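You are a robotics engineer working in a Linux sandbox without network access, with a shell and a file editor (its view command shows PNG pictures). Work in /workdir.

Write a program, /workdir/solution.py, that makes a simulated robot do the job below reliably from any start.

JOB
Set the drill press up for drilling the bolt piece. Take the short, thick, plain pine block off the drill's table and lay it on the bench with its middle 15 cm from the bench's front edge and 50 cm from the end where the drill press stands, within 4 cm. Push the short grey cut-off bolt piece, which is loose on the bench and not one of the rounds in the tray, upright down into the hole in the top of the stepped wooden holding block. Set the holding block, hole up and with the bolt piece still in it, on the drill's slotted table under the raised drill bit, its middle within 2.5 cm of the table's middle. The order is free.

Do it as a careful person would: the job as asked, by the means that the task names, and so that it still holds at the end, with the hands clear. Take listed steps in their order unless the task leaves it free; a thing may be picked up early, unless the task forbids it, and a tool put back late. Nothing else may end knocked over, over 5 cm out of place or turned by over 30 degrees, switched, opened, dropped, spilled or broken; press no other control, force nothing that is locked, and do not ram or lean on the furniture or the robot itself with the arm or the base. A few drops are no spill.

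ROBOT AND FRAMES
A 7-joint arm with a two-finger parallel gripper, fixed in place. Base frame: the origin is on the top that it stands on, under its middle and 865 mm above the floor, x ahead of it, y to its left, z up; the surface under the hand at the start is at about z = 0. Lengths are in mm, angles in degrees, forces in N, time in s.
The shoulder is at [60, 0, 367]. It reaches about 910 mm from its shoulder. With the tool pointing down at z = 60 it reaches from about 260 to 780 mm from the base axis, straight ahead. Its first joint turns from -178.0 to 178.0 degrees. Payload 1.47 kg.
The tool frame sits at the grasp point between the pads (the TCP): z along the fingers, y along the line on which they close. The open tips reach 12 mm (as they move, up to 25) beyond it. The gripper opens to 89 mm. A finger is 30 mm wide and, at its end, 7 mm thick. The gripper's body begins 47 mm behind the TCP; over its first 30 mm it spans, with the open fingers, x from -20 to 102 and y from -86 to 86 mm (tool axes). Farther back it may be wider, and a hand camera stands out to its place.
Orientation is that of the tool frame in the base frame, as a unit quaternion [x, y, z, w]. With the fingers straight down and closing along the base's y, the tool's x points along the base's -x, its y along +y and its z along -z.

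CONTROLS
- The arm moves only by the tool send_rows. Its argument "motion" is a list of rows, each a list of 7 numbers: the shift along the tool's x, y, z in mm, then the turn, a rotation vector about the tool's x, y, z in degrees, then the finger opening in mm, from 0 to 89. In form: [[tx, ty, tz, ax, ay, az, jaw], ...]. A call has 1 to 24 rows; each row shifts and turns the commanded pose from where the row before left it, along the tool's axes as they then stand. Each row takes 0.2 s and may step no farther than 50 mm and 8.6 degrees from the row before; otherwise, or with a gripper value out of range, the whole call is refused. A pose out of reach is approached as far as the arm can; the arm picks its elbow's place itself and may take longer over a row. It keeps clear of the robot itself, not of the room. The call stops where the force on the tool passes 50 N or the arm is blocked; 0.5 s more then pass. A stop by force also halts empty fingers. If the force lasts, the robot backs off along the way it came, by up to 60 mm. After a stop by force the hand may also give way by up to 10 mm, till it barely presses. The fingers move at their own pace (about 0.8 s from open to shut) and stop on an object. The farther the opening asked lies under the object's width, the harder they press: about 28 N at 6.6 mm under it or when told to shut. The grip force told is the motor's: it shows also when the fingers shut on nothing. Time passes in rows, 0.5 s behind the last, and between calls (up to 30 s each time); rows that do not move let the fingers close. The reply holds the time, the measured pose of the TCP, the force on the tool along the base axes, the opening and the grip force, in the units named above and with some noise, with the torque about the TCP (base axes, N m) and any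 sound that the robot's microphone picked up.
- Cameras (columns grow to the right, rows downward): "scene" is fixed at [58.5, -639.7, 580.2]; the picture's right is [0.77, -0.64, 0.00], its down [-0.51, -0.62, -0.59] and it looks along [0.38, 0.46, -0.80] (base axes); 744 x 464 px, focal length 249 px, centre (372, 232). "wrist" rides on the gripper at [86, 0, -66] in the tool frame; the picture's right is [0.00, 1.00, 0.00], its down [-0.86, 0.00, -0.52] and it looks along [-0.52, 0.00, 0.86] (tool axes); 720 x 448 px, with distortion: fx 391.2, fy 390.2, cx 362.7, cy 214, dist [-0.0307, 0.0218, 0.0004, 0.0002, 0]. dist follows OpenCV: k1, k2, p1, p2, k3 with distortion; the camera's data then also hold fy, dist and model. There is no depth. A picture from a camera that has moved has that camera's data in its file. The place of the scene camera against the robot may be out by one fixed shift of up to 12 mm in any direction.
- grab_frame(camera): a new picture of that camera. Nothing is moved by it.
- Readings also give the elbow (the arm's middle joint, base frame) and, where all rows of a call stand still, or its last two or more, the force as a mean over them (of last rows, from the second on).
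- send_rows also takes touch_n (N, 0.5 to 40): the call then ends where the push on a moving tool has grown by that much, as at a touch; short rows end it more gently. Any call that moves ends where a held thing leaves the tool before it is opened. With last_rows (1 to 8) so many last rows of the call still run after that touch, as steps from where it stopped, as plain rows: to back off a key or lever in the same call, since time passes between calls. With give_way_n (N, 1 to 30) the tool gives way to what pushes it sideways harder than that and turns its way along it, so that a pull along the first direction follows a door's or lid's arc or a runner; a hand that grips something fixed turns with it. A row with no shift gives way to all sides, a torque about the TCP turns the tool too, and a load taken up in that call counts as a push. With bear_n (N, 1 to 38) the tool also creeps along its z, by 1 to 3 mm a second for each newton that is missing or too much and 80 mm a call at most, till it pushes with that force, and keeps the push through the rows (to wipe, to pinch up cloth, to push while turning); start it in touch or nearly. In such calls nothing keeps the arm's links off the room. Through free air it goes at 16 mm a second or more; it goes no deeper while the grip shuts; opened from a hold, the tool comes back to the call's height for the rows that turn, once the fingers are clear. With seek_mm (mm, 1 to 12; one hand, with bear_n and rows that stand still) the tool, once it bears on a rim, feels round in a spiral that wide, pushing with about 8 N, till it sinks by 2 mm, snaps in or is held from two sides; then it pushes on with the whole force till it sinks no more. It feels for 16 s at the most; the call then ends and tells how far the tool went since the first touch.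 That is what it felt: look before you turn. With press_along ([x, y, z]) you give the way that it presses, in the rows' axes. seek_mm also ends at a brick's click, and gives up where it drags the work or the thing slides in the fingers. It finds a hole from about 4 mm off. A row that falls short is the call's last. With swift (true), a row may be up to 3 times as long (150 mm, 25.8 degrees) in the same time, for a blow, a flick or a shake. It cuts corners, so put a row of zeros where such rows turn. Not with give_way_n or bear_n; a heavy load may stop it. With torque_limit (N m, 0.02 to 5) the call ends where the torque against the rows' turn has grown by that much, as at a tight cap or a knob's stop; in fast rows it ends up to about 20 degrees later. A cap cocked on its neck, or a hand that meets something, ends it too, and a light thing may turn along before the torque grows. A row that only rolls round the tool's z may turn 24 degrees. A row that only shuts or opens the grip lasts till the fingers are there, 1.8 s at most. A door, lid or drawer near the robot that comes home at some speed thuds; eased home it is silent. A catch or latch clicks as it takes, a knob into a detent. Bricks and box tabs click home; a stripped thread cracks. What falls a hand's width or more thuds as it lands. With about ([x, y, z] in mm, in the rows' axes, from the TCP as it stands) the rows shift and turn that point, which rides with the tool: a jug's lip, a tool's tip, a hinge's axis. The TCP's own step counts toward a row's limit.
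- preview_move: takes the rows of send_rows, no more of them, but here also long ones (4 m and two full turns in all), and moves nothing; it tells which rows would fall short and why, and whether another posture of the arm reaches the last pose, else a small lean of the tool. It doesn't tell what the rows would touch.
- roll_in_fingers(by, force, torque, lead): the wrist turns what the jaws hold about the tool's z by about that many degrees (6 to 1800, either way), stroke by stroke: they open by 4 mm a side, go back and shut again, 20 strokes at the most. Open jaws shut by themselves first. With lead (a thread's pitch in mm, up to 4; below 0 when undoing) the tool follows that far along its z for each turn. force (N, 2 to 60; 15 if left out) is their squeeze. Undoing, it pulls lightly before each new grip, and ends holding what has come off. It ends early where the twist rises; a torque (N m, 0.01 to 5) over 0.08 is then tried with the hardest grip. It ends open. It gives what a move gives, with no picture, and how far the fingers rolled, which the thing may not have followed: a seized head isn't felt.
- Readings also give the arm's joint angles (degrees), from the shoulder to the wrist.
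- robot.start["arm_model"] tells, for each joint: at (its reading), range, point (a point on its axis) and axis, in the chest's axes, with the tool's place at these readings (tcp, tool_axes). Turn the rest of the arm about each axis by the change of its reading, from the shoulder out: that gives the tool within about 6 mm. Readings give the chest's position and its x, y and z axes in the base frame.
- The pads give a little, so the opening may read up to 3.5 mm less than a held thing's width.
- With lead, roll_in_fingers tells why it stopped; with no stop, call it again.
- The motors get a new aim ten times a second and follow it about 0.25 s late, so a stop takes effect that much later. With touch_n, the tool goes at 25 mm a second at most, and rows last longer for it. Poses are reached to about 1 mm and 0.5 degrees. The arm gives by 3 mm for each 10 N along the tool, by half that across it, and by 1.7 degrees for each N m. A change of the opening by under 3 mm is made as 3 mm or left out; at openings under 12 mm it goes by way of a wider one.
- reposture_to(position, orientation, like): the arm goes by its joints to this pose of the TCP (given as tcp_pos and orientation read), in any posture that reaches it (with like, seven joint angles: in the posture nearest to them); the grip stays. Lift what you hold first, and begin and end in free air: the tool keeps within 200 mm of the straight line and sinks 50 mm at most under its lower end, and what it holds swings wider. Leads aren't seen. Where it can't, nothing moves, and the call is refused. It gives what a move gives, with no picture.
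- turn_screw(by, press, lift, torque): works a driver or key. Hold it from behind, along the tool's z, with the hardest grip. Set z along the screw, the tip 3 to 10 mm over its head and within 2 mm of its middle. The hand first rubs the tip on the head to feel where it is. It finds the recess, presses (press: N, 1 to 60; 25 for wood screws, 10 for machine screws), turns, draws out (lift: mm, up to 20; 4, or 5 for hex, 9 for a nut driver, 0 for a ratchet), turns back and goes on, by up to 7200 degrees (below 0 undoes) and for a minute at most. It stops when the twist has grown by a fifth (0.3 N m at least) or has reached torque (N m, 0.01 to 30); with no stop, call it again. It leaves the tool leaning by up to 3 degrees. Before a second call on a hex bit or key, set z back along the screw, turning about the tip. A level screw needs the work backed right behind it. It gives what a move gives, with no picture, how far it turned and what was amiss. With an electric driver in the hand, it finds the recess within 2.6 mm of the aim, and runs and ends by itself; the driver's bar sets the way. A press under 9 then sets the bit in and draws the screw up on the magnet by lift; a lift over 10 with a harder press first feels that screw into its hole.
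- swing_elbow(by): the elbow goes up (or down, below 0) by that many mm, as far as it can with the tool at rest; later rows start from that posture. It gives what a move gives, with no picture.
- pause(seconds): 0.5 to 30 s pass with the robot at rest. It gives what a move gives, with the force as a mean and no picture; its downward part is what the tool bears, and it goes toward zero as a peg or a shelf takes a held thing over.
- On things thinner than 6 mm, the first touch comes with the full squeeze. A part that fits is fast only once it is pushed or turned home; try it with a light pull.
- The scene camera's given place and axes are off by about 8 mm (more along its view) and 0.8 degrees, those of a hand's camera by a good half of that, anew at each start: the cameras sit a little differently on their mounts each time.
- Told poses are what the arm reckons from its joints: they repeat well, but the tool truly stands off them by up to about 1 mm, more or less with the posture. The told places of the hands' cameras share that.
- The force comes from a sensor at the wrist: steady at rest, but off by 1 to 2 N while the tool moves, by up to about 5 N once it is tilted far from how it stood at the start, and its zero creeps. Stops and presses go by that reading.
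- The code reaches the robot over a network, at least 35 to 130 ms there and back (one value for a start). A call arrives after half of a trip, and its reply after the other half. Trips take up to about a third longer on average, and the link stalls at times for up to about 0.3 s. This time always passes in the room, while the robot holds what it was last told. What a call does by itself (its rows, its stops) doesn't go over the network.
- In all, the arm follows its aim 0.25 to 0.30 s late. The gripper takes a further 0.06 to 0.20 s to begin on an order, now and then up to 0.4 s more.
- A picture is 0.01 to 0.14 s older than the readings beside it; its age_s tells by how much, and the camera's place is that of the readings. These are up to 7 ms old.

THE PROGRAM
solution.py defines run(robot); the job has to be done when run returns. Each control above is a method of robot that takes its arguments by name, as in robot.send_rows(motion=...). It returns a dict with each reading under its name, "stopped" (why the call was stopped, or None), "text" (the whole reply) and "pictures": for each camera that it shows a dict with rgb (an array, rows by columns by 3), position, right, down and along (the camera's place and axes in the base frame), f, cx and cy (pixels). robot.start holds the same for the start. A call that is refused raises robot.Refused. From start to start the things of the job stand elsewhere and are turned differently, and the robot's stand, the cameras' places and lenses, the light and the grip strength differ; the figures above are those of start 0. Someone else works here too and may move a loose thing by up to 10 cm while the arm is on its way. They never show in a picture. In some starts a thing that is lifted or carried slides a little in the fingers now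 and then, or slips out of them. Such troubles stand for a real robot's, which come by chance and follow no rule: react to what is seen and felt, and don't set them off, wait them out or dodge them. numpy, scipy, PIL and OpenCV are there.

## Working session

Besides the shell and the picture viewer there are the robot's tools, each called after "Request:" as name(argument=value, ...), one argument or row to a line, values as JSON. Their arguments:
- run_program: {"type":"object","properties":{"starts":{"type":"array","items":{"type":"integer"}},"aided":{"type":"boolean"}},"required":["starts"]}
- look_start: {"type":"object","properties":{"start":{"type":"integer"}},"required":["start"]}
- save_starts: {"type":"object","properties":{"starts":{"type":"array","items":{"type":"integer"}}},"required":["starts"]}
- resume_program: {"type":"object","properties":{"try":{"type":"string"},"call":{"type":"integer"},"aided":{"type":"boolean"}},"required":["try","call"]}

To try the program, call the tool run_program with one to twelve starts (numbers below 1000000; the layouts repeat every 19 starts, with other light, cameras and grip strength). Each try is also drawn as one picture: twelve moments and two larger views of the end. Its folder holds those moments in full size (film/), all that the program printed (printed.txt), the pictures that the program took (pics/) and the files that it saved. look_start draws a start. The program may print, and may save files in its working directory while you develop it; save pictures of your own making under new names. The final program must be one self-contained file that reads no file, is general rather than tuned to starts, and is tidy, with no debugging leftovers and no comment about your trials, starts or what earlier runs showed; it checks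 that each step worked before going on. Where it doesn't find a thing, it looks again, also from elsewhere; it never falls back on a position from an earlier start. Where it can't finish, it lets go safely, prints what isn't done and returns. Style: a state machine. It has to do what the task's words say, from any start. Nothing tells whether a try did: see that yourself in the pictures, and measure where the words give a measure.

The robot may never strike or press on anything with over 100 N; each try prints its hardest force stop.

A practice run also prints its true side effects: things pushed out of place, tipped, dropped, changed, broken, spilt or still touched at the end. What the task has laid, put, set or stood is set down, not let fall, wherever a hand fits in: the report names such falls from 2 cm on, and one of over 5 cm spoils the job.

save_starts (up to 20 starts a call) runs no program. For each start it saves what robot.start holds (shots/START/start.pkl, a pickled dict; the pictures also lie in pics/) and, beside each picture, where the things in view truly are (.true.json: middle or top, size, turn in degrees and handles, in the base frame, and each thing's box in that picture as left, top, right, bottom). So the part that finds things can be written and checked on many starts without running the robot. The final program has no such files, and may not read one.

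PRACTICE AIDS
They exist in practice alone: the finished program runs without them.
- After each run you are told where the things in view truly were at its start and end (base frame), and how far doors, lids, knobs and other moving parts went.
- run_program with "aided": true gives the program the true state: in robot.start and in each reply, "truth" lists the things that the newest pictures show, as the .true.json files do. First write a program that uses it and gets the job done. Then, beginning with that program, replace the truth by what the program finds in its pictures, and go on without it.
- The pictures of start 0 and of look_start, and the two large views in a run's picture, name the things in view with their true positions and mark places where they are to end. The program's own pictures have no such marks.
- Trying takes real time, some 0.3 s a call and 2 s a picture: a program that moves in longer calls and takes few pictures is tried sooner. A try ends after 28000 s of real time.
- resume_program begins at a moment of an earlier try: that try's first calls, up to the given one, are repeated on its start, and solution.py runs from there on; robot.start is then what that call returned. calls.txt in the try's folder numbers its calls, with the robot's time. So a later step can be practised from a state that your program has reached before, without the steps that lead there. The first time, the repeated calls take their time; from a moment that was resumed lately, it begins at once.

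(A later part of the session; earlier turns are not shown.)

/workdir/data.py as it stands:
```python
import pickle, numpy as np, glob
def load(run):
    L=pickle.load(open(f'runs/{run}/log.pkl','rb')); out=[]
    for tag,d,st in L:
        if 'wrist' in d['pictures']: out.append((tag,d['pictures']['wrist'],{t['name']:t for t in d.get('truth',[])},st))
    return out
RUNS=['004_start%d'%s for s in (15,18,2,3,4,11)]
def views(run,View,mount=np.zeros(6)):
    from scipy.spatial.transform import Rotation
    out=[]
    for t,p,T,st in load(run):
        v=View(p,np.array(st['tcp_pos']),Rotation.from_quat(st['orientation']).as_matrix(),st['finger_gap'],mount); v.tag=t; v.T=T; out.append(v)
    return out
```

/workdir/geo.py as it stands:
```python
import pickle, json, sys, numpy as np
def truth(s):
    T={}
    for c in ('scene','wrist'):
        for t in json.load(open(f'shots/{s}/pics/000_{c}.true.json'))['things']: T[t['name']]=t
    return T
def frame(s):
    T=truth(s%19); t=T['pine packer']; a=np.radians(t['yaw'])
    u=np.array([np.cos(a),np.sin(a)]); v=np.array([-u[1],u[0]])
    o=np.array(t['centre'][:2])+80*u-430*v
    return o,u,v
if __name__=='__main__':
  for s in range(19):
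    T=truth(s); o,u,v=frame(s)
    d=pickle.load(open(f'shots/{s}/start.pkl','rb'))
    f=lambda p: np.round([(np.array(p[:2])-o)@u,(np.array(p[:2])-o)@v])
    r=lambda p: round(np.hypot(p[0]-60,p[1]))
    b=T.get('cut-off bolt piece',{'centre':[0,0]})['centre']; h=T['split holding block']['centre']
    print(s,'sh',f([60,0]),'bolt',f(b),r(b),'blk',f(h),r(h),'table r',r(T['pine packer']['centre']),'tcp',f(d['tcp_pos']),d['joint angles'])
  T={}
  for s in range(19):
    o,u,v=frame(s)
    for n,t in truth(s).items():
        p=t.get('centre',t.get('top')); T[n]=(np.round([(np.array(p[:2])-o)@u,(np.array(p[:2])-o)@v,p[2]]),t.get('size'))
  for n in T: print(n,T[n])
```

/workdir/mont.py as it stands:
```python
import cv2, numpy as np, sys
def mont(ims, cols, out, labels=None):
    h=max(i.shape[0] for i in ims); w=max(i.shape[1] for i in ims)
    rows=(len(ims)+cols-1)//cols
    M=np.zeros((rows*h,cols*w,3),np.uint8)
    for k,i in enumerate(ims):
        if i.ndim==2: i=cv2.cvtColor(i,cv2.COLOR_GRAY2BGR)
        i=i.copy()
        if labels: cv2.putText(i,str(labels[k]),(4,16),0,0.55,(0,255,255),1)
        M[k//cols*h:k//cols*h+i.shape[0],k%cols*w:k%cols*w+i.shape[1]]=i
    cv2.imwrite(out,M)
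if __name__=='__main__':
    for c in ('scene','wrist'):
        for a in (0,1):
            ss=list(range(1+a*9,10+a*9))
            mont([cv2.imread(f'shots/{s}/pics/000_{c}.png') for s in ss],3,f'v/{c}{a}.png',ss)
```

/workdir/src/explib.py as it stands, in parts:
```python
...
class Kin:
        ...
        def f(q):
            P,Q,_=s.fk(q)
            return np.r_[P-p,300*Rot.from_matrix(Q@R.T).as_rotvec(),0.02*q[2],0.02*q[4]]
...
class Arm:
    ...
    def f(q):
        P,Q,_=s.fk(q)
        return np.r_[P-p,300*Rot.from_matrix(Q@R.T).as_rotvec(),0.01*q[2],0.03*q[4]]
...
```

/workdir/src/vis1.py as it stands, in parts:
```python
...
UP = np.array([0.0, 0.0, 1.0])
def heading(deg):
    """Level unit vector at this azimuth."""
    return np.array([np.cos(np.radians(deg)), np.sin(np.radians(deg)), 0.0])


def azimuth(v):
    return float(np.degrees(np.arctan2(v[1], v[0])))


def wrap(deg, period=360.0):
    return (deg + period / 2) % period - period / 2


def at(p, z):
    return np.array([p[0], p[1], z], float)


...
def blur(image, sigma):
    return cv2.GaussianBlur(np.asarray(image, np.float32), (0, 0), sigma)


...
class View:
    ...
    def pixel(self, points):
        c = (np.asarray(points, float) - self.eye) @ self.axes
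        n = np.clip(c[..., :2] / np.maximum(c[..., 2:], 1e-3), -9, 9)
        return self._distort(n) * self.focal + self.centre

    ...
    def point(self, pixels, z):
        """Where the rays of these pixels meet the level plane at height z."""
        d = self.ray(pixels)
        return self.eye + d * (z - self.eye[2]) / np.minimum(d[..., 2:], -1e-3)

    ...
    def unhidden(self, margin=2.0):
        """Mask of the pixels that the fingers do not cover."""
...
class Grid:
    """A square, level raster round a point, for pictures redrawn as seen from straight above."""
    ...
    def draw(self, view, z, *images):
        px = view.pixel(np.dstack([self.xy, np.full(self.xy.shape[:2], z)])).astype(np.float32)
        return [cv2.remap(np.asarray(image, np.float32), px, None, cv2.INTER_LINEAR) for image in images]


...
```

View /workdir/v/a.png

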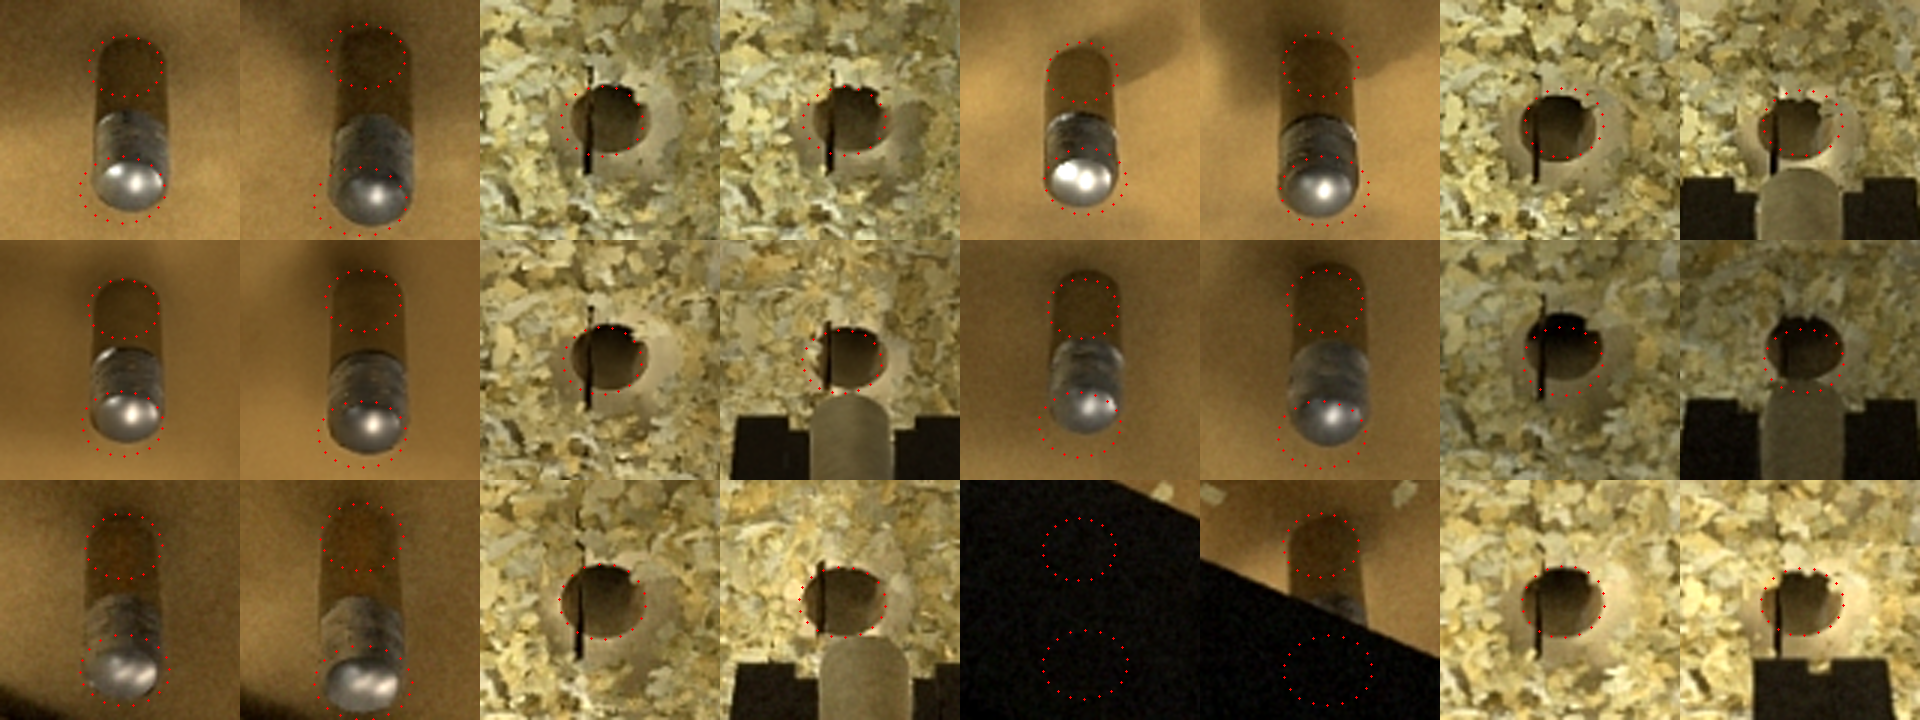

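```bash
cd /workdir
cat > t1.py <<'EOF'
import sys,time; sys.path.insert(0,'src')
from vis1 import *
from data import *
from geo import frame,truth
from mont import mont
M=pickle.load(open('mounts.pkl','rb')); ims=[];lab=[]
print([ (truth(s).get('top of the drill table',{}).get('yaw'),truth(s).get('top of the drill table',{}).get('top',[0,0,0])[2]) for s in range(19)])
for run in ['004_start15','004_start3','004_start18']:
    o,u,v=frame(int(run[9:]))
    for w in views(run,View,M[run]):
        if w.tag in('t0','t4','h9') or (w.tag=='w' and 'pine packer' in w.T and abs(azimuth(w.tool[:,0])-azimuth(u))<10):
            U,Vv=np.meshgrid(np.arange(-230,70,.7),np.arange(600,300,-.7))
            P=np.dstack([o+U[...,None]*u+Vv[...,None]*v,np.full(U.shape,135.)])
            im=cv2.remap(w.picture['rgb'][...,::-1].copy(),w.pixel(P).astype(np.float32),None,cv2.INTER_LINEAR)
            im=(255*(im/255.)**0.55).astype(np.uint8)
            cv2.drawMarker(im,(int(150/.7),int(150/.7)),(0,0,255))
            ims.append(im);lab.append(run[4:]+w.tag)
mont(ims,4,'v/a.png',lab)
EOF
python t1.py
```

```text
[(-45.0, 135.0), (-45.0, 135.0), (-45.0, 135.0), (-45.0, 135.0), (-45.0, 135.0), (-45.0, 135.0), (-45.0, 135.0), (-45.0, 135.0), (-45.0, 135.0), (-45.0, 135.0), (-45.0, 135.0), (-45.0, 135.0), (-45.0, 135.0), (-45.0, 135.0), (-45.0, 135.0), (0.0, 135.0), (0.0, 135.0), (-45.0, 135.0), (None, 0)]
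```

View /workdir/v/a.png

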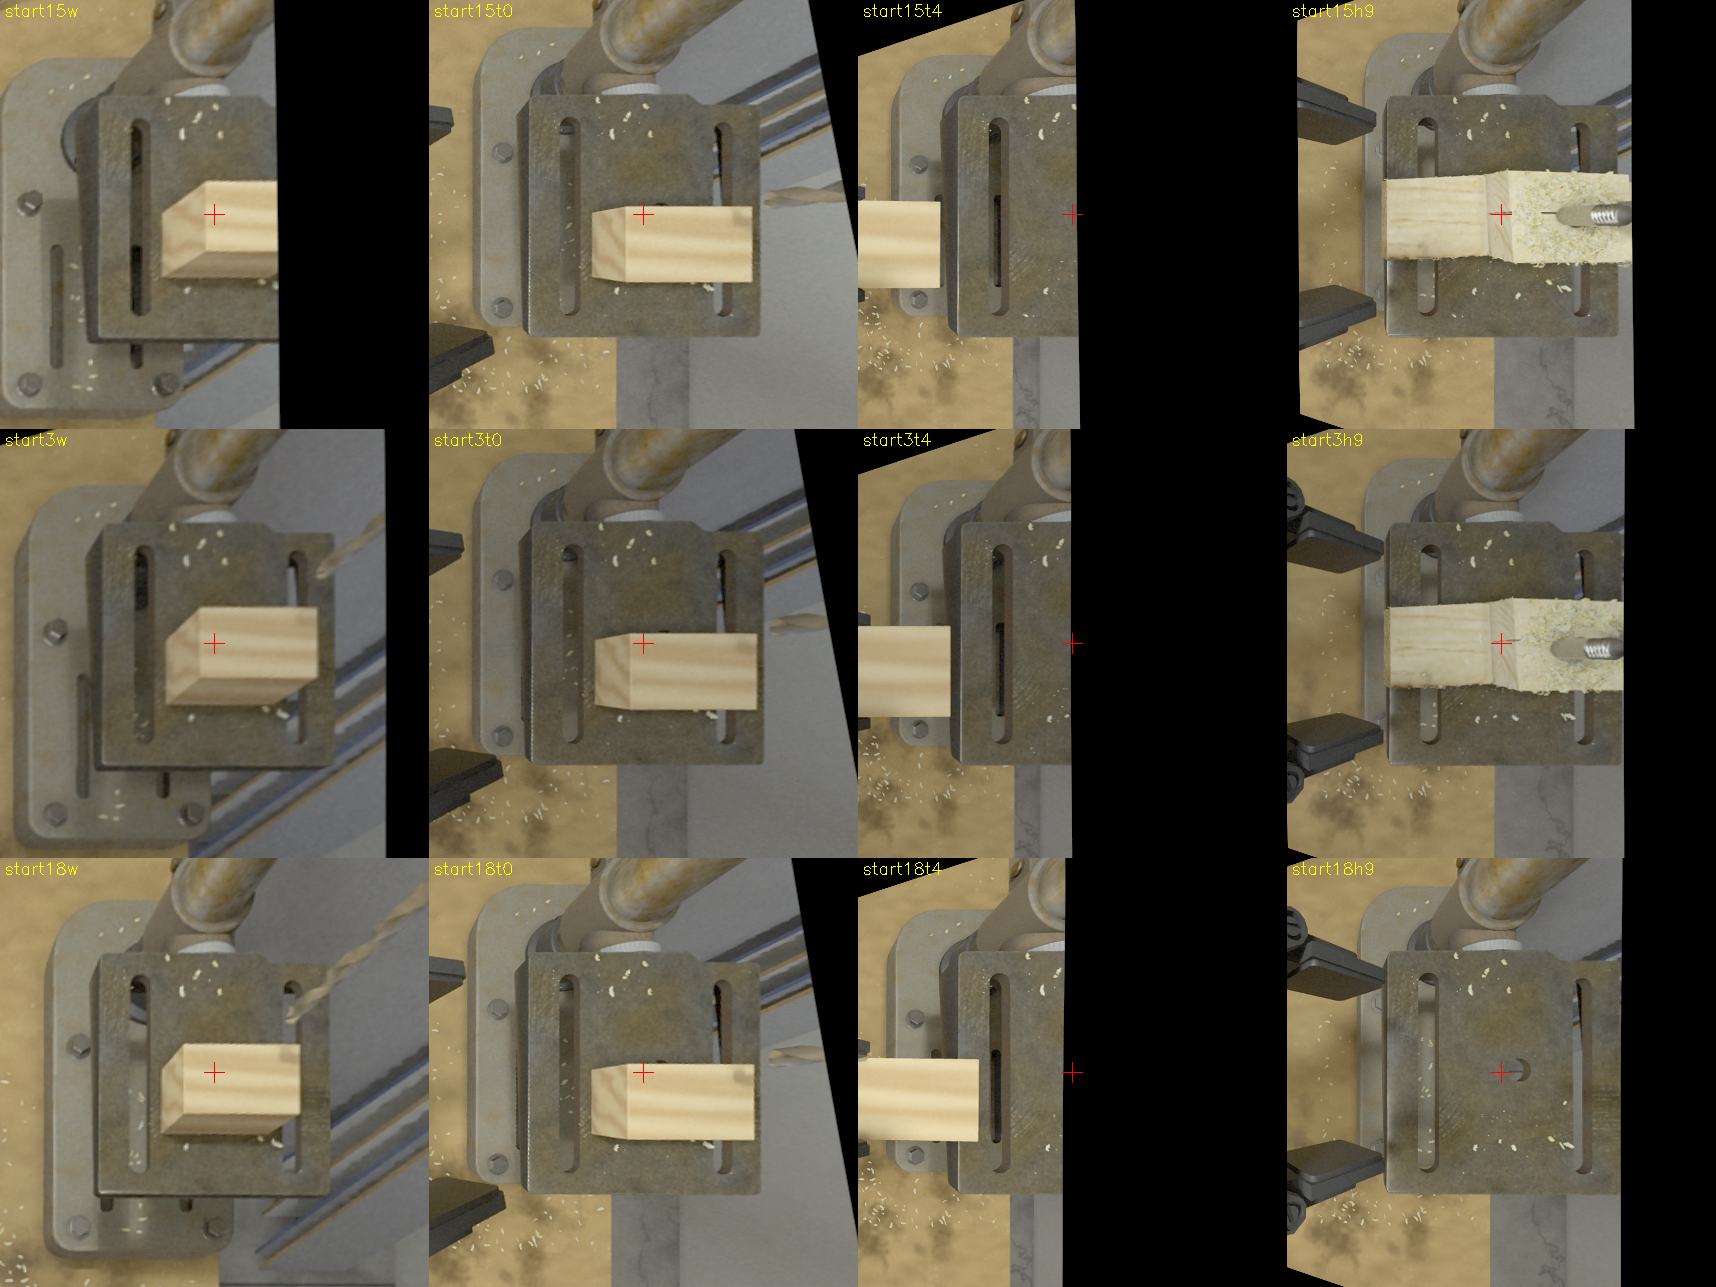

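```bash
cd /workdir && cat > t1.py <<'EOF'
import sys,time; sys.path.insert(0,'src')
from vis1 import *
from data import *
from geo import frame,truth
from mont import mont
np.set_printoptions(precision=2,suppress=True,linewidth=200)
M=pickle.load(open('mounts.pkl','rb')); ims=[];lab=[]
def samp(w,P):
    px=np.round(w.pixel(P)).astype(int); ok=(px[:,0]>=0)&(px[:,0]<720)&(px[:,1]>=0)&(px[:,1]<448); px=px[ok]; px=px[w.unhidden()[px[:,1],px[:,0]]]
    if len(px)<len(P)/2: return '      -       '
    l=np.log(blur(w.picture['rgb'],1)+4)[px[:,1],px[:,0]]; m=np.median(np.c_[l[:,1],l[:,0]-l[:,1],l[:,1]-l[:,2]],0)
    return '%4.2f %4.2f %4.2f'%tuple(m)
def patch(c,yaw,x0,x1,y0,y1,z): return np.array([at(c,z)+x*heading(yaw)+y*heading(yaw+90) for x in np.linspace(x0,x1,8) for y in np.linspace(y0,y1,8)])
print('          bench | pine | wing | step | table | base | floor| tray')
for run in RUNS:
    o,u,v=frame(int(run[9:])); yaw=azimuth(u)
    for w in views(run,View,M[run]):
        p=w.T.get('pine packer'); h=w.T.get('split holding block')
        if w.tag in ('t0','t6','h0') or (w.tag=='w' and abs(azimuth(w.tool[:,0])-yaw)<10):
            print(run[9:].ljust(2),w.tag.ljust(2),samp(w,patch(w.point([360,300],0),yaw,-60,60,-150,150,0)),'|',samp(w,patch(p['centre'],p['yaw'],-30,30,-18,18,p['centre'][2]+16)) if p else ' '*14,'|',
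              samp(w,patch(h['centre'],h['yaw'],-80,-45,-20,20,25)) if h else ' '*14,'|',samp(w,patch(h['centre'],h['yaw'],-20,30,-20,20,46)) if h else ' '*14,'|',samp(w,patch(o,yaw,-150,-10,470,525,135)),'|',samp(w,patch(o,yaw,-160,-150,370,600,30)),'|',samp(w,patch(o,yaw,-200,0,-100,-20,0)),'|',samp(w,patch(o,yaw,-330,-290,490,550,2)))
        if run in('004_start2','004_start15','004_start4') and w.tag in('h0','h1','h2'):
            im=cv2.resize((255*(w.picture['rgb'][...,::-1]/255.)**.7).astype(np.uint8),None,fx=1.5,fy=1.5)
            for x0,x1,z0,z1 in((-86,86,0,27),(-27,35,27,46.5)):
                for z in(z0,z1):
                    P=np.array([at(h['centre'],z)+x*heading(h['yaw'])+y*heading(h['yaw']+90) for x,y in((x0,-25),(x1,-25),(x1,25),(x0,25))])
                    cv2.polylines(im,[np.round(w.pixel(P)*1.5).astype(np.int32)],True,(0,0,255) if z==z1 else (255,0,0),1)
            c,_=cv2.findContours(cv2.resize((~w.unhidden(0)).astype(np.uint8),None,fx=1.5,fy=1.5),0,2); cv2.drawContours(im,c,-1,(0,255,0),1)
            ims.append(im[:,200:880]);lab.append(run[4:]+w.tag)
mont(ims[:6],3,'v/a.png',lab)
EOF
python t1.py
```

```text
          bench | pine | wing | step | table | base | floor| tray
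15 w  4.64 0.23 0.58 | 5.12 0.14 0.40 | 5.07 0.10 0.34 | 5.01 0.06 0.33 | 3.99 0.09 0.28 | 4.52 0.06 0.21 | 4.29 0.04 0.10 | 4.94 -0.01 0.07
15 t0 4.48 0.10 0.27 | 5.08 0.15 0.41 |       -        |       -        | 3.90 0.08 0.28 | 4.46 0.05 0.21 |       -        |       -       
15 t6 4.65 0.23 0.58 | 4.92 0.17 0.43 |       -        |       -        |       -        |       -        |       -        |       -       
15 h0 4.47 0.17 0.47 |       -        | 4.91 0.09 0.34 | 4.70 0.07 0.35 |       -        |       -        | 4.32 0.05 0.10 |       -       
18 w  4.54 0.23 0.59 | 5.08 0.15 0.43 | 5.07 0.10 0.36 | 4.96 0.07 0.36 | 3.95 0.10 0.30 | 4.49 0.05 0.23 | 4.25 0.05 0.12 |       -       
18 t0 4.49 0.20 0.52 | 5.12 0.15 0.43 |       -        |       -        | 3.95 0.10 0.31 | 4.50 0.06 0.23 |       -        |       -       
18 t6 4.61 0.23 0.59 | 4.97 0.18 0.45 |       -        |       -        |       -        |       -        |       -        |       -       
18 h0 4.49 0.20 0.52 |       -        | 4.93 0.10 0.37 | 4.65 0.08 0.40 |       -        |       -        |       -        |       -       
2  w  4.41 0.28 0.63 | 4.84 0.18 0.46 | 4.86 0.14 0.40 | 4.81 0.11 0.40 | 3.69 0.14 0.33 | 4.29 0.10 0.26 | 4.09 0.08 0.14 | 4.76 0.02 0.11
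2  t0 4.37 0.19 0.39 | 5.00 0.18 0.46 |       -        |       -        | 3.80 0.13 0.32 | 4.38 0.09 0.24 |       -        |       -       
2  t6 4.51 0.28 0.63 |       -        |       -        |       -        |       -        |       -        |       -        |       -       
2  h0 4.49 0.13 0.37 |       -        | 4.81 0.15 0.37 | 4.79 0.11 0.38 |       -        |       -        | 4.36 0.09 0.14 |       -       
3  w  4.35 0.23 0.57 | 4.82 0.15 0.41 | 4.67 0.10 0.33 | 4.60 0.06 0.34 | 3.68 0.09 0.27 | 4.24 0.06 0.19 | 4.11 0.04 0.08 | 4.73 -0.01 0.06
3  t0 4.09 0.20 0.50 | 4.77 0.15 0.41 |       -        |       -        | 3.53 0.09 0.29 | 4.11 0.05 0.19 |       -        |       -       
3  t6 4.41 0.23 0.58 | 4.66 0.18 0.42 | 4.86 0.10 0.33 | 4.82 0.06 0.33 |       -        |       -        |       -        |       -       
3  h0 4.34 0.23 0.56 |       -        | 4.78 0.10 0.34 | 4.38 0.09 0.39 |       -        |       -        |       -        |       -       
4  w  4.47 0.28 0.62 | 5.06 0.19 0.46 | 4.94 0.14 0.38 | 4.88 0.11 0.39 | 3.97 0.14 0.31 | 4.45 0.09 0.25 | 4.26 0.09 0.14 |       -       
4  t0 4.38 0.20 0.40 | 5.07 0.18 0.46 |       -        |       -        | 3.89 0.13 0.32 | 4.40 0.09 0.24 |       -        |       -       
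4  t6 4.68 0.27 0.62 | 4.94 0.22 0.46 |       -        |       -        |       -        |       -        |       -        |       -       
4  h0 4.33 0.27 0.59 |       -        | 4.85 0.14 0.39 | 4.57 0.11 0.40 |       -        |       -        |       -        |       -       
11 w  4.70 0.27 0.61 | 5.17 0.18 0.43 |       -        | 5.04 0.12 0.40 | 4.06 0.13 0.31 | 4.60 0.09 0.24 | 4.51 0.08 0.13 |       -       
11 t0 4.42 0.21 0.46 | 5.09 0.19 0.45 |       -        |       -        | 3.91 0.13 0.33 | 4.45 0.10 0.24 |       -        |       -       
11 t6 4.60 0.27 0.62 | 4.95 0.21 0.47 |       -        |       -        |       -        |       -        |       -        |       -       
11 h0 4.53 0.13 0.38 |       -        | 4.94 0.14 0.38 | 4.72 0.11 0.40 |       -        |       -        | 4.43 0.08 0.14 |       -       
```

View /workdir/v/a.png

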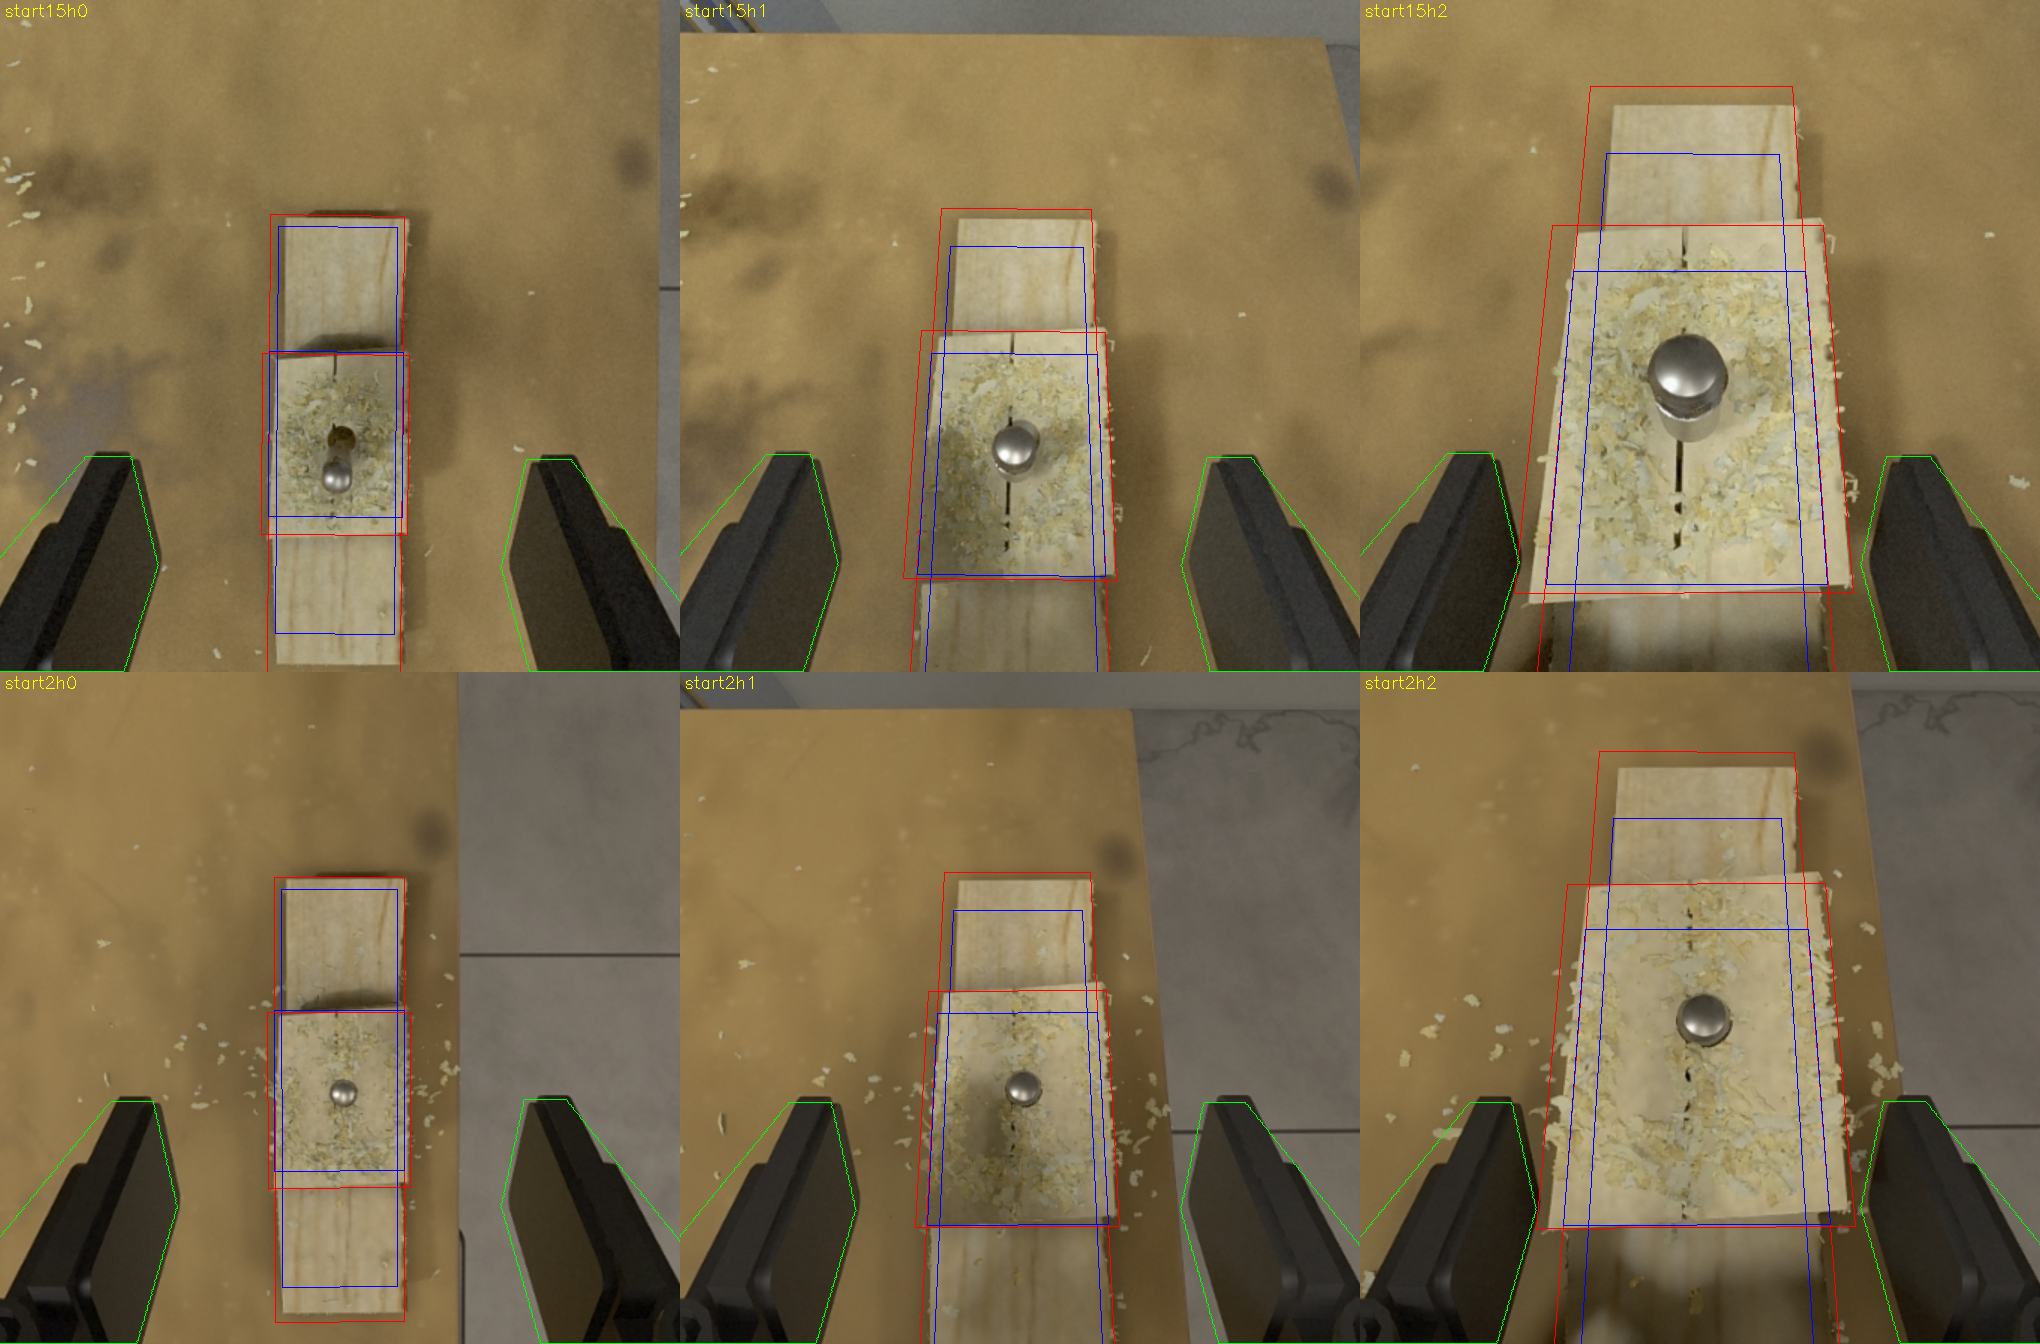

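```bash
cd /workdir
cat > src/vis2.py <<'EOF'


def ramp(values, zero, one):
    return np.clip((values - zero) / (one - zero), 0.0, 1.0)


class Colours:
    """Tells materials apart by how they differ from the bench top, whatever the light and colour cast."""

    def __init__(self, views):
        warmth = np.concatenate([blur(v.warmth, 3)[v.unhidden(7)] for v in views])
        light = np.concatenate([v.light[v.unhidden(7)] for v in views])
        bench = np.abs(warmth - np.percentile(warmth, 90)) < 0.08
        self.warmth, self.light = float(np.median(warmth[bench])), float(np.median(light[bench]))

    def paleness(self, view):
        return self.warmth - view.warmth

    def bench(self, view):
        return ramp(self.paleness(view), 0.24, 0.14)

    def grey(self, view):
        return ramp(self.paleness(view), 0.3, 0.55)

    def deal(self, view):
        """The holding block's wood."""
        pale = self.paleness(view)
        return ramp(pale, 0.12, 0.28) * ramp(pale, 0.6, 0.48)

    def pine(self, view):
        pale = self.paleness(view)
        return ramp(pale, 0.06, 0.16) * ramp(pale, 0.42, 0.32) * ramp(view.light - self.light, -0.7, -0.3)

    def bright(self, view):
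        """Either wood, as against the drill's dark table."""
        return ramp(view.light - self.light, -0.45, 0.1) * ramp(self.paleness(view), 0.55, 0.45)

    def dark(self, view):
        return ramp(view.light - self.light, 0.0, -0.8)


class Bench:
    """The bench's frame: from its front corner at the drill's end, u runs out over that end and v to the back."""

    def __init__(self, corner, yaw):
        self.corner, self.yaw = corner, yaw
        self.u, self.v = heading(yaw), heading(yaw + 90)

    def place(self, u, v, z=0.0):
        return self.corner + u * self.u + v * self.v + z * UP

    def local(self, points):
        return (np.asarray(points) - self.corner) @ np.column_stack([self.u, self.v, UP])


def find_bench(views, colours):
    """The square corner that best parts the bench top from the floor, or None if none is in view."""
    grid = Grid((0, 0), 1200, 4.0)
    top, floor = np.zeros((2, grid.size, grid.size), bool)
    for view in views:
        seen, pale = view.unhidden(7), blur(colours.paleness(view), 1.5)
        wood, stone = grid.draw(view, 0.0, seen & (pale < 0.15), seen & (pale > 0.58))
        top, floor = top | (wood > 0.5), floor | (stone > 0.5)
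    top &= ~floor
    points, worth = grid.xy[top | floor], np.where(top, 1.0, -0.3)[top | floor]

    def best_corner(yaw, step):
        axes = np.column_stack([-heading(yaw), heading(yaw + 90)])
        size = int(3600 / step)
        cells = ((1800 - points @ axes[:2]) / step).astype(int)
        total = np.bincount(cells @ (size, 1), worth, size * size).reshape(size, size).cumsum(0).cumsum(1)
        cell = np.array(np.unravel_index(total.argmax(), total.shape))
        return total.max(), yaw, axes @ (1800 - (cell + 1) * step)

    _, yaw, _ = max(best_corner(a, 12.0) for a in range(-180, 180, 3))
    _, yaw, corner = max(best_corner(yaw + a, 3.0) for a in np.arange(-3, 3.1, 0.25))
    bench = Bench(corner, yaw)

    def share(mask, places):
        cells = np.clip(np.round(grid.cell([bench.place(*p) for p in places])).astype(int), 0, grid.size - 1)
        return mask[cells[:, 1], cells[:, 0]].mean()

    along = np.arange(20, 300, 10)
    sides = [share(top, [(-15, s) for s in along]), share(floor, [(20, s) for s in along]),
             share(top, [(-s, 15) for s in along]), share(floor, [(-s, -20) for s in along])]
    return bench if min(sides) > 0.5 else None


class Shape:
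    """A thing's outline from above: level faces (x from, x to, half width, height) in a row along its x."""

    def __init__(self, *faces):
        self.faces = faces
        self.size = np.array([faces[-1][1] - faces[0][0], 2 * max(f[2] for f in faces), max(f[3] for f in faces)])
        rim = []
        for x0, x1, half, z in faces:
            rim += [(x, s * half, z, 0, s) for s in (-1, 1) for x in np.linspace(x0 + 5, x1 - 5, 18 // len(faces))]
        for x, (_, _, half, z), s in ((faces[0][0], faces[0], -1), (faces[-1][1], faces[-1], 1)):
            rim += [(x, y, z, s, 0) for y in np.linspace(5 - half, half - 5, 12)]
        rim = np.array(rim, float)
        self.rim, self.heights, self.normals = rim[:, 0] + 1j * rim[:, 1], rim[:, 2], rim[:, 3] + 1j * rim[:, 4]


class Sighting:
    """A thing of some shape as found: the middle of its underside, its turn, and how well it fitted."""

    def __init__(self, shape, middle, yaw, score=1.0):
        self.shape, self.middle, self.yaw, self.score = shape, np.asarray(middle, float), float(yaw), float(score)


def sample(view, image, xy, z):
    """Values of an image at points whose level places are given as complex numbers."""
    px = view.pixel(np.stack(np.broadcast_arrays(xy.real, xy.imag, z), -1)).astype(np.float32)
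    return np.concatenate([cv2.remap(image, px[i:i + 30000], None, cv2.INTER_LINEAR) for i in range(0, len(px), 30000)])


def outline_contrast(view, image, shape, floor, poses, offset):
    """For each pose (x, y, yaw), how much more evidence lies just inside the outline than just outside."""
    turn = np.exp(1j * np.radians(poses[:, 2:]))
    rim, normals = poses[:, :1] + 1j * poses[:, 1:2] + turn * shape.rim, turn * shape.normals
    facing = ((complex(*view.eye[:2]) - rim) * normals.conj()).real > 0
    inner = sample(view, image, rim - offset * normals, floor + shape.heights)
    outer = sample(view, image, rim + offset * normals, floor + np.where(facing, 0.0, shape.heights))
    seen = inner[..., 1] * outer[..., 1]
    return ((inner[..., 0] - outer[..., 0]) * seen).mean(1) / np.maximum(seen.mean(1), 0.6)


def fit_shape(view, evidence, shape, near, reach, yaws=range(-90, 90, 10)):
    """The best pose of a shape that stands at the height of near and within reach of it."""
    image = np.dstack([evidence, view.unhidden()]).astype(np.float32)
    places = Grid(near, reach, 7.0).xy.reshape(-1, 2)
    tops = sample(view, blur(evidence, 3), places[:, :1] + 1j * places[:, 1:], near[2] + shape.size[2])[:, 0]
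    places = places[tops >= min(0.3, tops.max())]
    poses = np.array([(x, y, yaw) for x, y in places for yaw in yaws], float)
    nudges = np.array(list(itertools.product(range(-2, 3), repeat=3)), float)
    for offset, keep, step in ((7.0, 12, 2.0), (4.0, 3, 1.0), (2.5, 1, 0.4), (2.5, 1, 0.0)):
        score = sum(outline_contrast(view, image, shape, near[2], poses, o) for o in (offset, 0.4 * offset)) / 2
        poses = (poses[np.argsort(-score)[:keep], None] + step * nudges).reshape(-1, 3)
    return Sighting(shape, at(poses[0], near[2]), poses[0, 2], score.max())


TABLE_HEIGHT = 135.0
TABLE = Shape((-81, 81, 83, 18))
BLOCK = Shape((-85, -31, 23, 20), (-31, 31, 24, 46.5), (31, 85, 23, 20))
PINE = Shape((-37.5, 37.5, 22.5, 32))
PINE_ON_EDGE = Shape((-37.5, 37.5, 16, 45))
PINE_ON_END = Shape((-22.5, 22.5, 16, 75))
EOF
cat > t2.py <<'EOF'
import sys,time
exec(open('src/vis1.py').read()+open('src/vis2.py').read())
from data import *
from geo import frame,truth
from mont import mont
np.set_printoptions(precision=1,suppress=True,linewidth=200)
M=pickle.load(open('mounts.pkl','rb'))
def err(s,t):
    d=s.middle-t['centre']; return '(%5.1f %5.1f %5.1f s%.2f)'%(d@heading(t['yaw']),d@heading(t['yaw']+90),wrap(s.yaw-t['yaw'],180),s.score)
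for run in RUNS:
    o,u,v=frame(int(run[9:])); yaw=azimuth(u)
    V0=views(run,View); V=views(run,View,M[run]); C=Colours(V[:2])
    for vs in (V0[:1],V0[1:2],V0[:2],V[:5]):
        t=time.time(); b=find_bench(vs,Colours(vs)); print(run,'bench',None if b is None else (b.corner[:2]-o,b.yaw-yaw),round(time.time()-t,1),end=' ')
    print()
    for w in V:
        p=w.T.get('pine packer'); h=w.T.get('split holding block'); out=''
        if w.tag in('t0','t1') :
            s=fit_shape(w,C.dark(w),TABLE,b.place(-100,420,TABLE_HEIGHT-18),150,[b.yaw]); out+=' table '+err(s,dict(centre=at(o-80*u+450*v,0),yaw=yaw))
        if w.tag in('t0','t1','t2'):
            s=fit_shape(w,C.bright(w),PINE,b.place(-80,450,TABLE_HEIGHT),110); out+=' pine '+err(s,p)
        if w.tag=='t6' and p:
            s=fit_shape(w,C.pine(w),PINE,b.place(-500,150,0),150); out+=' pine '+err(s,p)
        if w.tag in('c','i0','h0','h1','h2') and h:
            t=time.time(); s=fit_shape(w,C.deal(w),BLOCK,b.place(-300,250,0),350); out+=' block '+err(s,h)+' %.1fs'%(time.time()-t)
        if w.tag=='h9' and h:
            s=fit_shape(w,C.bright(w),BLOCK,b.place(-80,450,TABLE_HEIGHT),110); out+=' block '+err(s,h)
        if out: print('  ',w.tag,out)
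EOF
python t2.py
```

```text
004_start15 bench (array([-11.3,   0.1]), np.float64(-1.0)) 0.6 004_start15 bench None 0.6 004_start15 bench (array([-4.1, -5.7]), np.float64(0.25)) 0.6 004_start15 bench (array([ 1., -1.]), np.float64(0.0)) 0.8 
   c  block ( -0.6  -1.0   0.0 s0.72) 0.1s
   c  block (  0.6  -2.6  -0.4 s0.83) 0.4s
   c  block ( 35.0 398.0  79.4 s0.38) 0.1s
   i0  block (  1.4  -2.0  -1.0 s0.48) 0.2s
   t0  table ( 89.6  90.6   1.0 s0.29) pine (  1.0  -1.0   0.0 s0.98)
   t1  table (  0.4  90.0   0.6 s0.39) pine (  0.6  -1.4   0.0 s0.99)
   t2  pine (  1.0  -1.4  -0.2 s0.90)
   t6  pine ( -0.4  -1.0   0.2 s0.97)
   h0  block (  1.4  -1.6  -1.4 s0.63) 0.1s
   h1  block (  1.4  -2.0  -1.0 s0.74) 0.1s
   h2  block (  1.4  -1.6  -1.4 s0.75) 0.1s
   h9  block ( -1.0  -1.0   0.8 s0.60)
004_start18 bench None 0.5 004_start18 bench (array([-5.6, -2.4]), np.float64(-2.5)) 0.5 004_start18 bench (array([ 4.4, -2.9]), np.float64(-0.25)) 0.6 004_start18 bench (array([0.1, 1.4]), np.float64(-0.25)) 0.7 
   c  block ( -2.2   1.3  -1.0 s0.75) 0.2s
   c  block (  0.4   0.2  -1.0 s0.82) 0.3s
   c  block (-458.5 185.8 -31.2 s0.33) 0.1s
   i0  block (-62.5  -4.8   1.0 s0.48) 0.1s
   t0  table ( 74.3  90.3   0.8 s0.29) pine (  0.6  -0.2  -0.4 s0.98)
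   t1  table (  6.5 -131.0  -0.7 s0.37) pine (  1.1   0.2  -0.4 s0.99)
   t2  pine (  0.6   0.6  -0.2 s0.72)
   t6  pine (  1.7   0.9   0.0 s0.95)
   h0  block (  1.0   1.3  -1.4 s0.66) 0.1s
   h1  block (  1.1   2.8  -2.0 s0.78) 0.1s
   h2  block ( -0.3   1.7  -1.4 s0.72) 0.1s
   h9  block (155.3 457.6  27.4 s0.21)
004_start2 bench None 0.5 004_start2 bench None 0.6 004_start2 bench (array([2.2, 2.1]), np.float64(0.0)) 0.6 004_start2 bench (array([-1.2, -0.3]), np.float64(-0.25)) 0.7 
   c  block (  2.1  -2.0   0.0 s0.86) 0.1s
   c  block (  1.8  -3.1   0.4 s0.81) 0.3s
   c  block ( 27.7 515.7  63.0 s0.29) 0.1s
   i0  block ( -1.7  -1.6  -1.4 s0.52) 0.1s
   t0  table ( -1.6  89.1   0.8 s0.27) pine (  1.7  -0.8   0.4 s0.98)
   t1  table ( -0.1  89.9   2.8 s0.43) pine (  1.2  -1.2   0.4 s1.00)
   t2  pine (  0.5  -0.8   1.4 s0.86)
   t6  pine (-455.2 -43.4   7.0 s0.16)
   h0  block ( -1.7  -0.7  -1.0 s0.63) 0.1s
   h1  block (  2.2  -1.3  -1.0 s0.76) 0.1s
   h2  block (  2.2  -1.0  -1.2 s0.72) 0.1s
   h9  block ( -3.6  -1.2   0.6 s0.54)
004_start3 bench None 0.6 004_start3 bench (array([-11.4, -11.1]), np.float64(-5.25)) 0.5 004_start3 bench (array([ 8.5, -2.3]), np.float64(-0.25)) 0.6 004_start3 bench (array([ 0. , -2.2]), np.float64(-0.25)) 0.7 
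   c  block (-405.1 -67.1  44.8 s0.22) 0.1s
   c  block (  4.3  -1.1  -1.0 s0.68) 0.3s
   c  block (160.7 320.8  61.0 s0.30) 0.1s
   i0  block (  5.6  -1.2  -1.6 s0.49) 0.2s
   t0  table ( 75.9  91.9   1.3 s0.32) pine (  3.6  -0.2   0.0 s0.98)
   t1  table (  2.5  91.8   1.8 s0.43) pine (  3.4  -0.3  -0.4 s0.99)
   t2  pine (  3.4  -0.3  -1.0 s0.73)
   t6  pine (  1.2  -1.2   0.0 s0.96)
   h0  block (  4.0   0.1  -0.4 s0.64) 0.1s
   h1  block (  4.7   0.8  -1.0 s0.75) 0.1s
   h2  block (  5.2   0.4  -1.0 s0.72) 0.1s
   h9  block (  0.6  -0.3   1.0 s0.57)
004_start4 bench None 0.5 004_start4 bench (array([-9.3,  0.6]), np.float64(-3.75)) 0.6 004_start4 bench (array([-1.6,  3.2]), np.float64(-0.75)) 0.6 004_start4 bench (array([2.3, 1.1]), np.float64(-0.25)) 0.8 
   c  block (-489.5   2.3  71.2 s0.36) 0.1s
   c  block (  0.4  -0.3   0.0 s0.80) 0.2s
   c  block (-155.9 161.7  -8.0 s0.22) 0.1s
   i0  block ( -5.7   0.2  -1.0 s0.45) 0.1s
   t0  table ( 73.6  92.6   2.2 s0.31) pine (  1.4   0.1   0.0 s0.99)
   t1  table (  0.2  92.2   2.0 s0.43) pine (  1.1  -0.2   0.4 s0.99)
   t2  pine (  0.7  -0.1  -0.8 s0.83)
   t6  pine (  1.0   0.6   0.0 s0.96)
   h0  block ( -2.7   0.0  -1.0 s0.64) 0.1s
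   h1  block (  1.7   0.4  -2.0 s0.77) 0.1s
   h2  block (  2.3  -0.7  -1.4 s0.72) 0.1s
004_start11 bench None 0.6 004_start11 bench (array([-7.8, -4.4]), np.float64(-2.5)) 0.6 004_start11 bench (array([-5.9, -2.2]), np.float64(-0.75)) 0.6 004_start11 bench (array([0.1, 1.4]), np.float64(-0.25)) 0.7 
   c  block (  1.1  -1.1   0.0 s0.74) 0.2s
   c  block (  2.1  -4.4   0.4 s0.83) 0.3s
   c  block (-482.7 258.7 -33.0 s0.36) 0.1s
   i0  block (  1.7   0.6  -1.6 s0.55) 0.1s
   t0  table ( 79.4  88.9  -1.8 s0.34) pine (  0.6  -0.2   0.0 s0.98)
   t1  table ( 39.6  91.0   1.8 s0.38) pine (  0.8  -0.1   0.4 s1.00)
   t2  pine (  0.8   0.5  -0.4 s0.71)
   t6  pine ( -0.3   0.4   0.4 s0.98)
   h0  block ( -2.0   0.6  -1.0 s0.65) 0.1s
   h1  block (  1.9   0.9  -1.0 s0.77) 0.1s
   h2  block (  2.7  -0.4  -0.6 s0.74) 0.1s
```

```bash
cd /workdir && python - <<'EOF'
s=open('src/vis2.py').read()
s=s.replace("""    tops = sample(view, blur(evidence, 3), places[:, :1] + 1j * places[:, 1:], near[2] + shape.size[2])[:, 0]
""","""    spread = places[:, :1] + 1j * places[:, 1:] + 0.3 * shape.size[1] * np.array([1, 1j, -1, -1j])
    tops = sample(view, blur(evidence, 3), spread, near[2] + shape.size[2]).mean(1)
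""")
s=s.replace("""    points, worth = grid.xy[top | floor], np.where(top, 1.0, -0.3)[top | floor]

    def best_corner(yaw, step):
""","""    points = grid.xy[top | floor]

    def best_corner(yaw, step, floor_cost):
        worth = np.where(top, 1.0, -floor_cost)[top | floor]
""").replace("best_corner(a, 12.0)","best_corner(a, 12.0, 0.3)").replace("best_corner(yaw + a, 3.0)","best_corner(yaw + a, 3.0, 0.6)")
open('src/vis2.py','w').write(s)
EOF
python t2.py | grep -E "bench|table" | cut -c1-330 | sed 's/np.float64//g; s/array//g; s/004_start//g'
cat > t3.py <<'EOF'
import sys,time
exec(open('src/vis1.py').read()+open('src/vis2.py').read())
from data import *
from geo import frame,truth
from mont import mont
np.set_printoptions(precision=1,suppress=True,linewidth=200)
M=pickle.load(open('mounts.pkl','rb'))
D=[];ims=[]
for run in RUNS:
    V=views(run,View,M[run]); C=Colours(V[:2])
    for w in V:
        if w.tag in('h0','h1','h2') or w is V[3]:
            h=w.T['split holding block']; s=fit_shape(w,C.deal(w),BLOCK,at(h['centre'],0),30)
            D.append((w,np.dstack([C.deal(w),w.unhidden()]).astype(np.float32),np.array([[*s.middle[:2],s.yaw]])))
    if run in ('004_start3','004_start15'):
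      for w in (V[1],V[3],V[5],V[18]): ims.append(cv2.resize((np.dstack([C.grey(w),C.deal(w),C.pine(w)])*255).astype(np.uint8),None,fx=.75,fy=.75))
mont(ims,4,'v/a.png')
nud=np.array(list(itertools.product(range(-3,4),range(-2,3),range(-1,2))))*[1,.6,.5]
def f(p):
    S=Shape((-p[0],-31,p[1],p[2]),(-31,31,p[3],46.5),(31,p[0],p[1],p[2]))
    return -np.mean([sum(outline_contrast(w,im,S,0,q+nud,o) for o in (2.5,1)).max()/2 for w,im,q in D])
r=minimize(f,[85,23,20,24],method='Nelder-Mead',options=dict(maxfev=80)); print(r.x,r.fun,f([85,23,20,24]))
EOF
python t3.py
```

```text
15 bench (([-11.3,   0.1]), (-1.0)) 0.7 15 bench None 0.6 15 bench (([-4.1, -2.7]), (0.25)) 0.7 15 bench (([-2., -1.]), (0.0)) 0.8 
   t0  table ( -1.4  -0.0   3.0 s0.29) pine (  1.0  -1.0   0.0 s0.98)
   t1  table (  0.4  90.0   0.6 s0.39) pine (  0.6  -1.4   0.0 s0.99)
18 bench None 0.7 18 bench (([-5.6, -2.4]), (-2.5)) 0.6 18 bench (([ 4.4, -2.9]), (-0.25)) 0.6 18 bench (([0.1, 1.4]), (-0.25)) 0.8 
   t0  table ( 74.3  90.3   0.8 s0.29) pine (  0.6  -0.2  -0.4 s0.98)
   t1  table ( -1.2  91.2   3.2 s0.35) pine (  1.1   0.2  -0.4 s0.99)
2 bench None 0.7 2 bench (([-12.8,  -0.9]), (-3.75)) 0.6 2 bench (([0. , 4.2]), (0.0)) 0.7 2 bench (([ 0. , -0.1]), (0.0)) 0.8 
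   t0  table ( -0.9   0.4   3.0 s0.30) pine (  1.5  -0.7   0.0 s0.98)
   t1  table ( -0.0  89.8   2.6 s0.43) pine (  1.2  -1.5   0.4 s1.00)
3 bench None 0.6 3 bench (([-6.4, -5.5]), (-4.0)) 0.6 3 bench (([ 8.5, -2.3]), (-0.25)) 0.7 3 bench (([ 0. , -2.2]), (-0.25)) 0.8 
   t0  table (  2.5  -1.6   0.8 s0.28) pine (  3.6  -0.2   0.0 s0.98)
   t1  table (  2.5  91.8   1.8 s0.43) pine (  3.4  -0.3  -0.4 s0.99)
4 bench None 0.7 4 bench (([-6.2,  0.9]), (-2.75)) 0.6 4 bench (([-1.6,  3.2]), (-0.75)) 0.6 4 bench (([3.1, 1.1]), (0.0)) 0.7 
   t0  table ( 73.5  92.5   2.0 s0.31) pine (  1.7   0.1   0.0 s0.99)
   t1  table (  0.1  92.1   2.0 s0.43) pine (  1.0  -0.1   0.0 s0.99)
11 bench None 0.5 11 bench (([-8.2, -2.8]), (-2.0)) 0.5 11 bench (([-5.9, -2.2]), (-0.75)) 0.6 11 bench (([0.1, 1.4]), (-0.25)) 0.7 
   t0  table ( 75.8  89.3   0.3 s0.30) pine (  0.6  -0.2   0.0 s0.98)
   t1  table ( 32.0  91.0   1.8 s0.40) pine (  0.8  -0.1   0.4 s1.00)
[86.7 23.8 19.  23.2] -0.8098781704902649 -0.7295783
```

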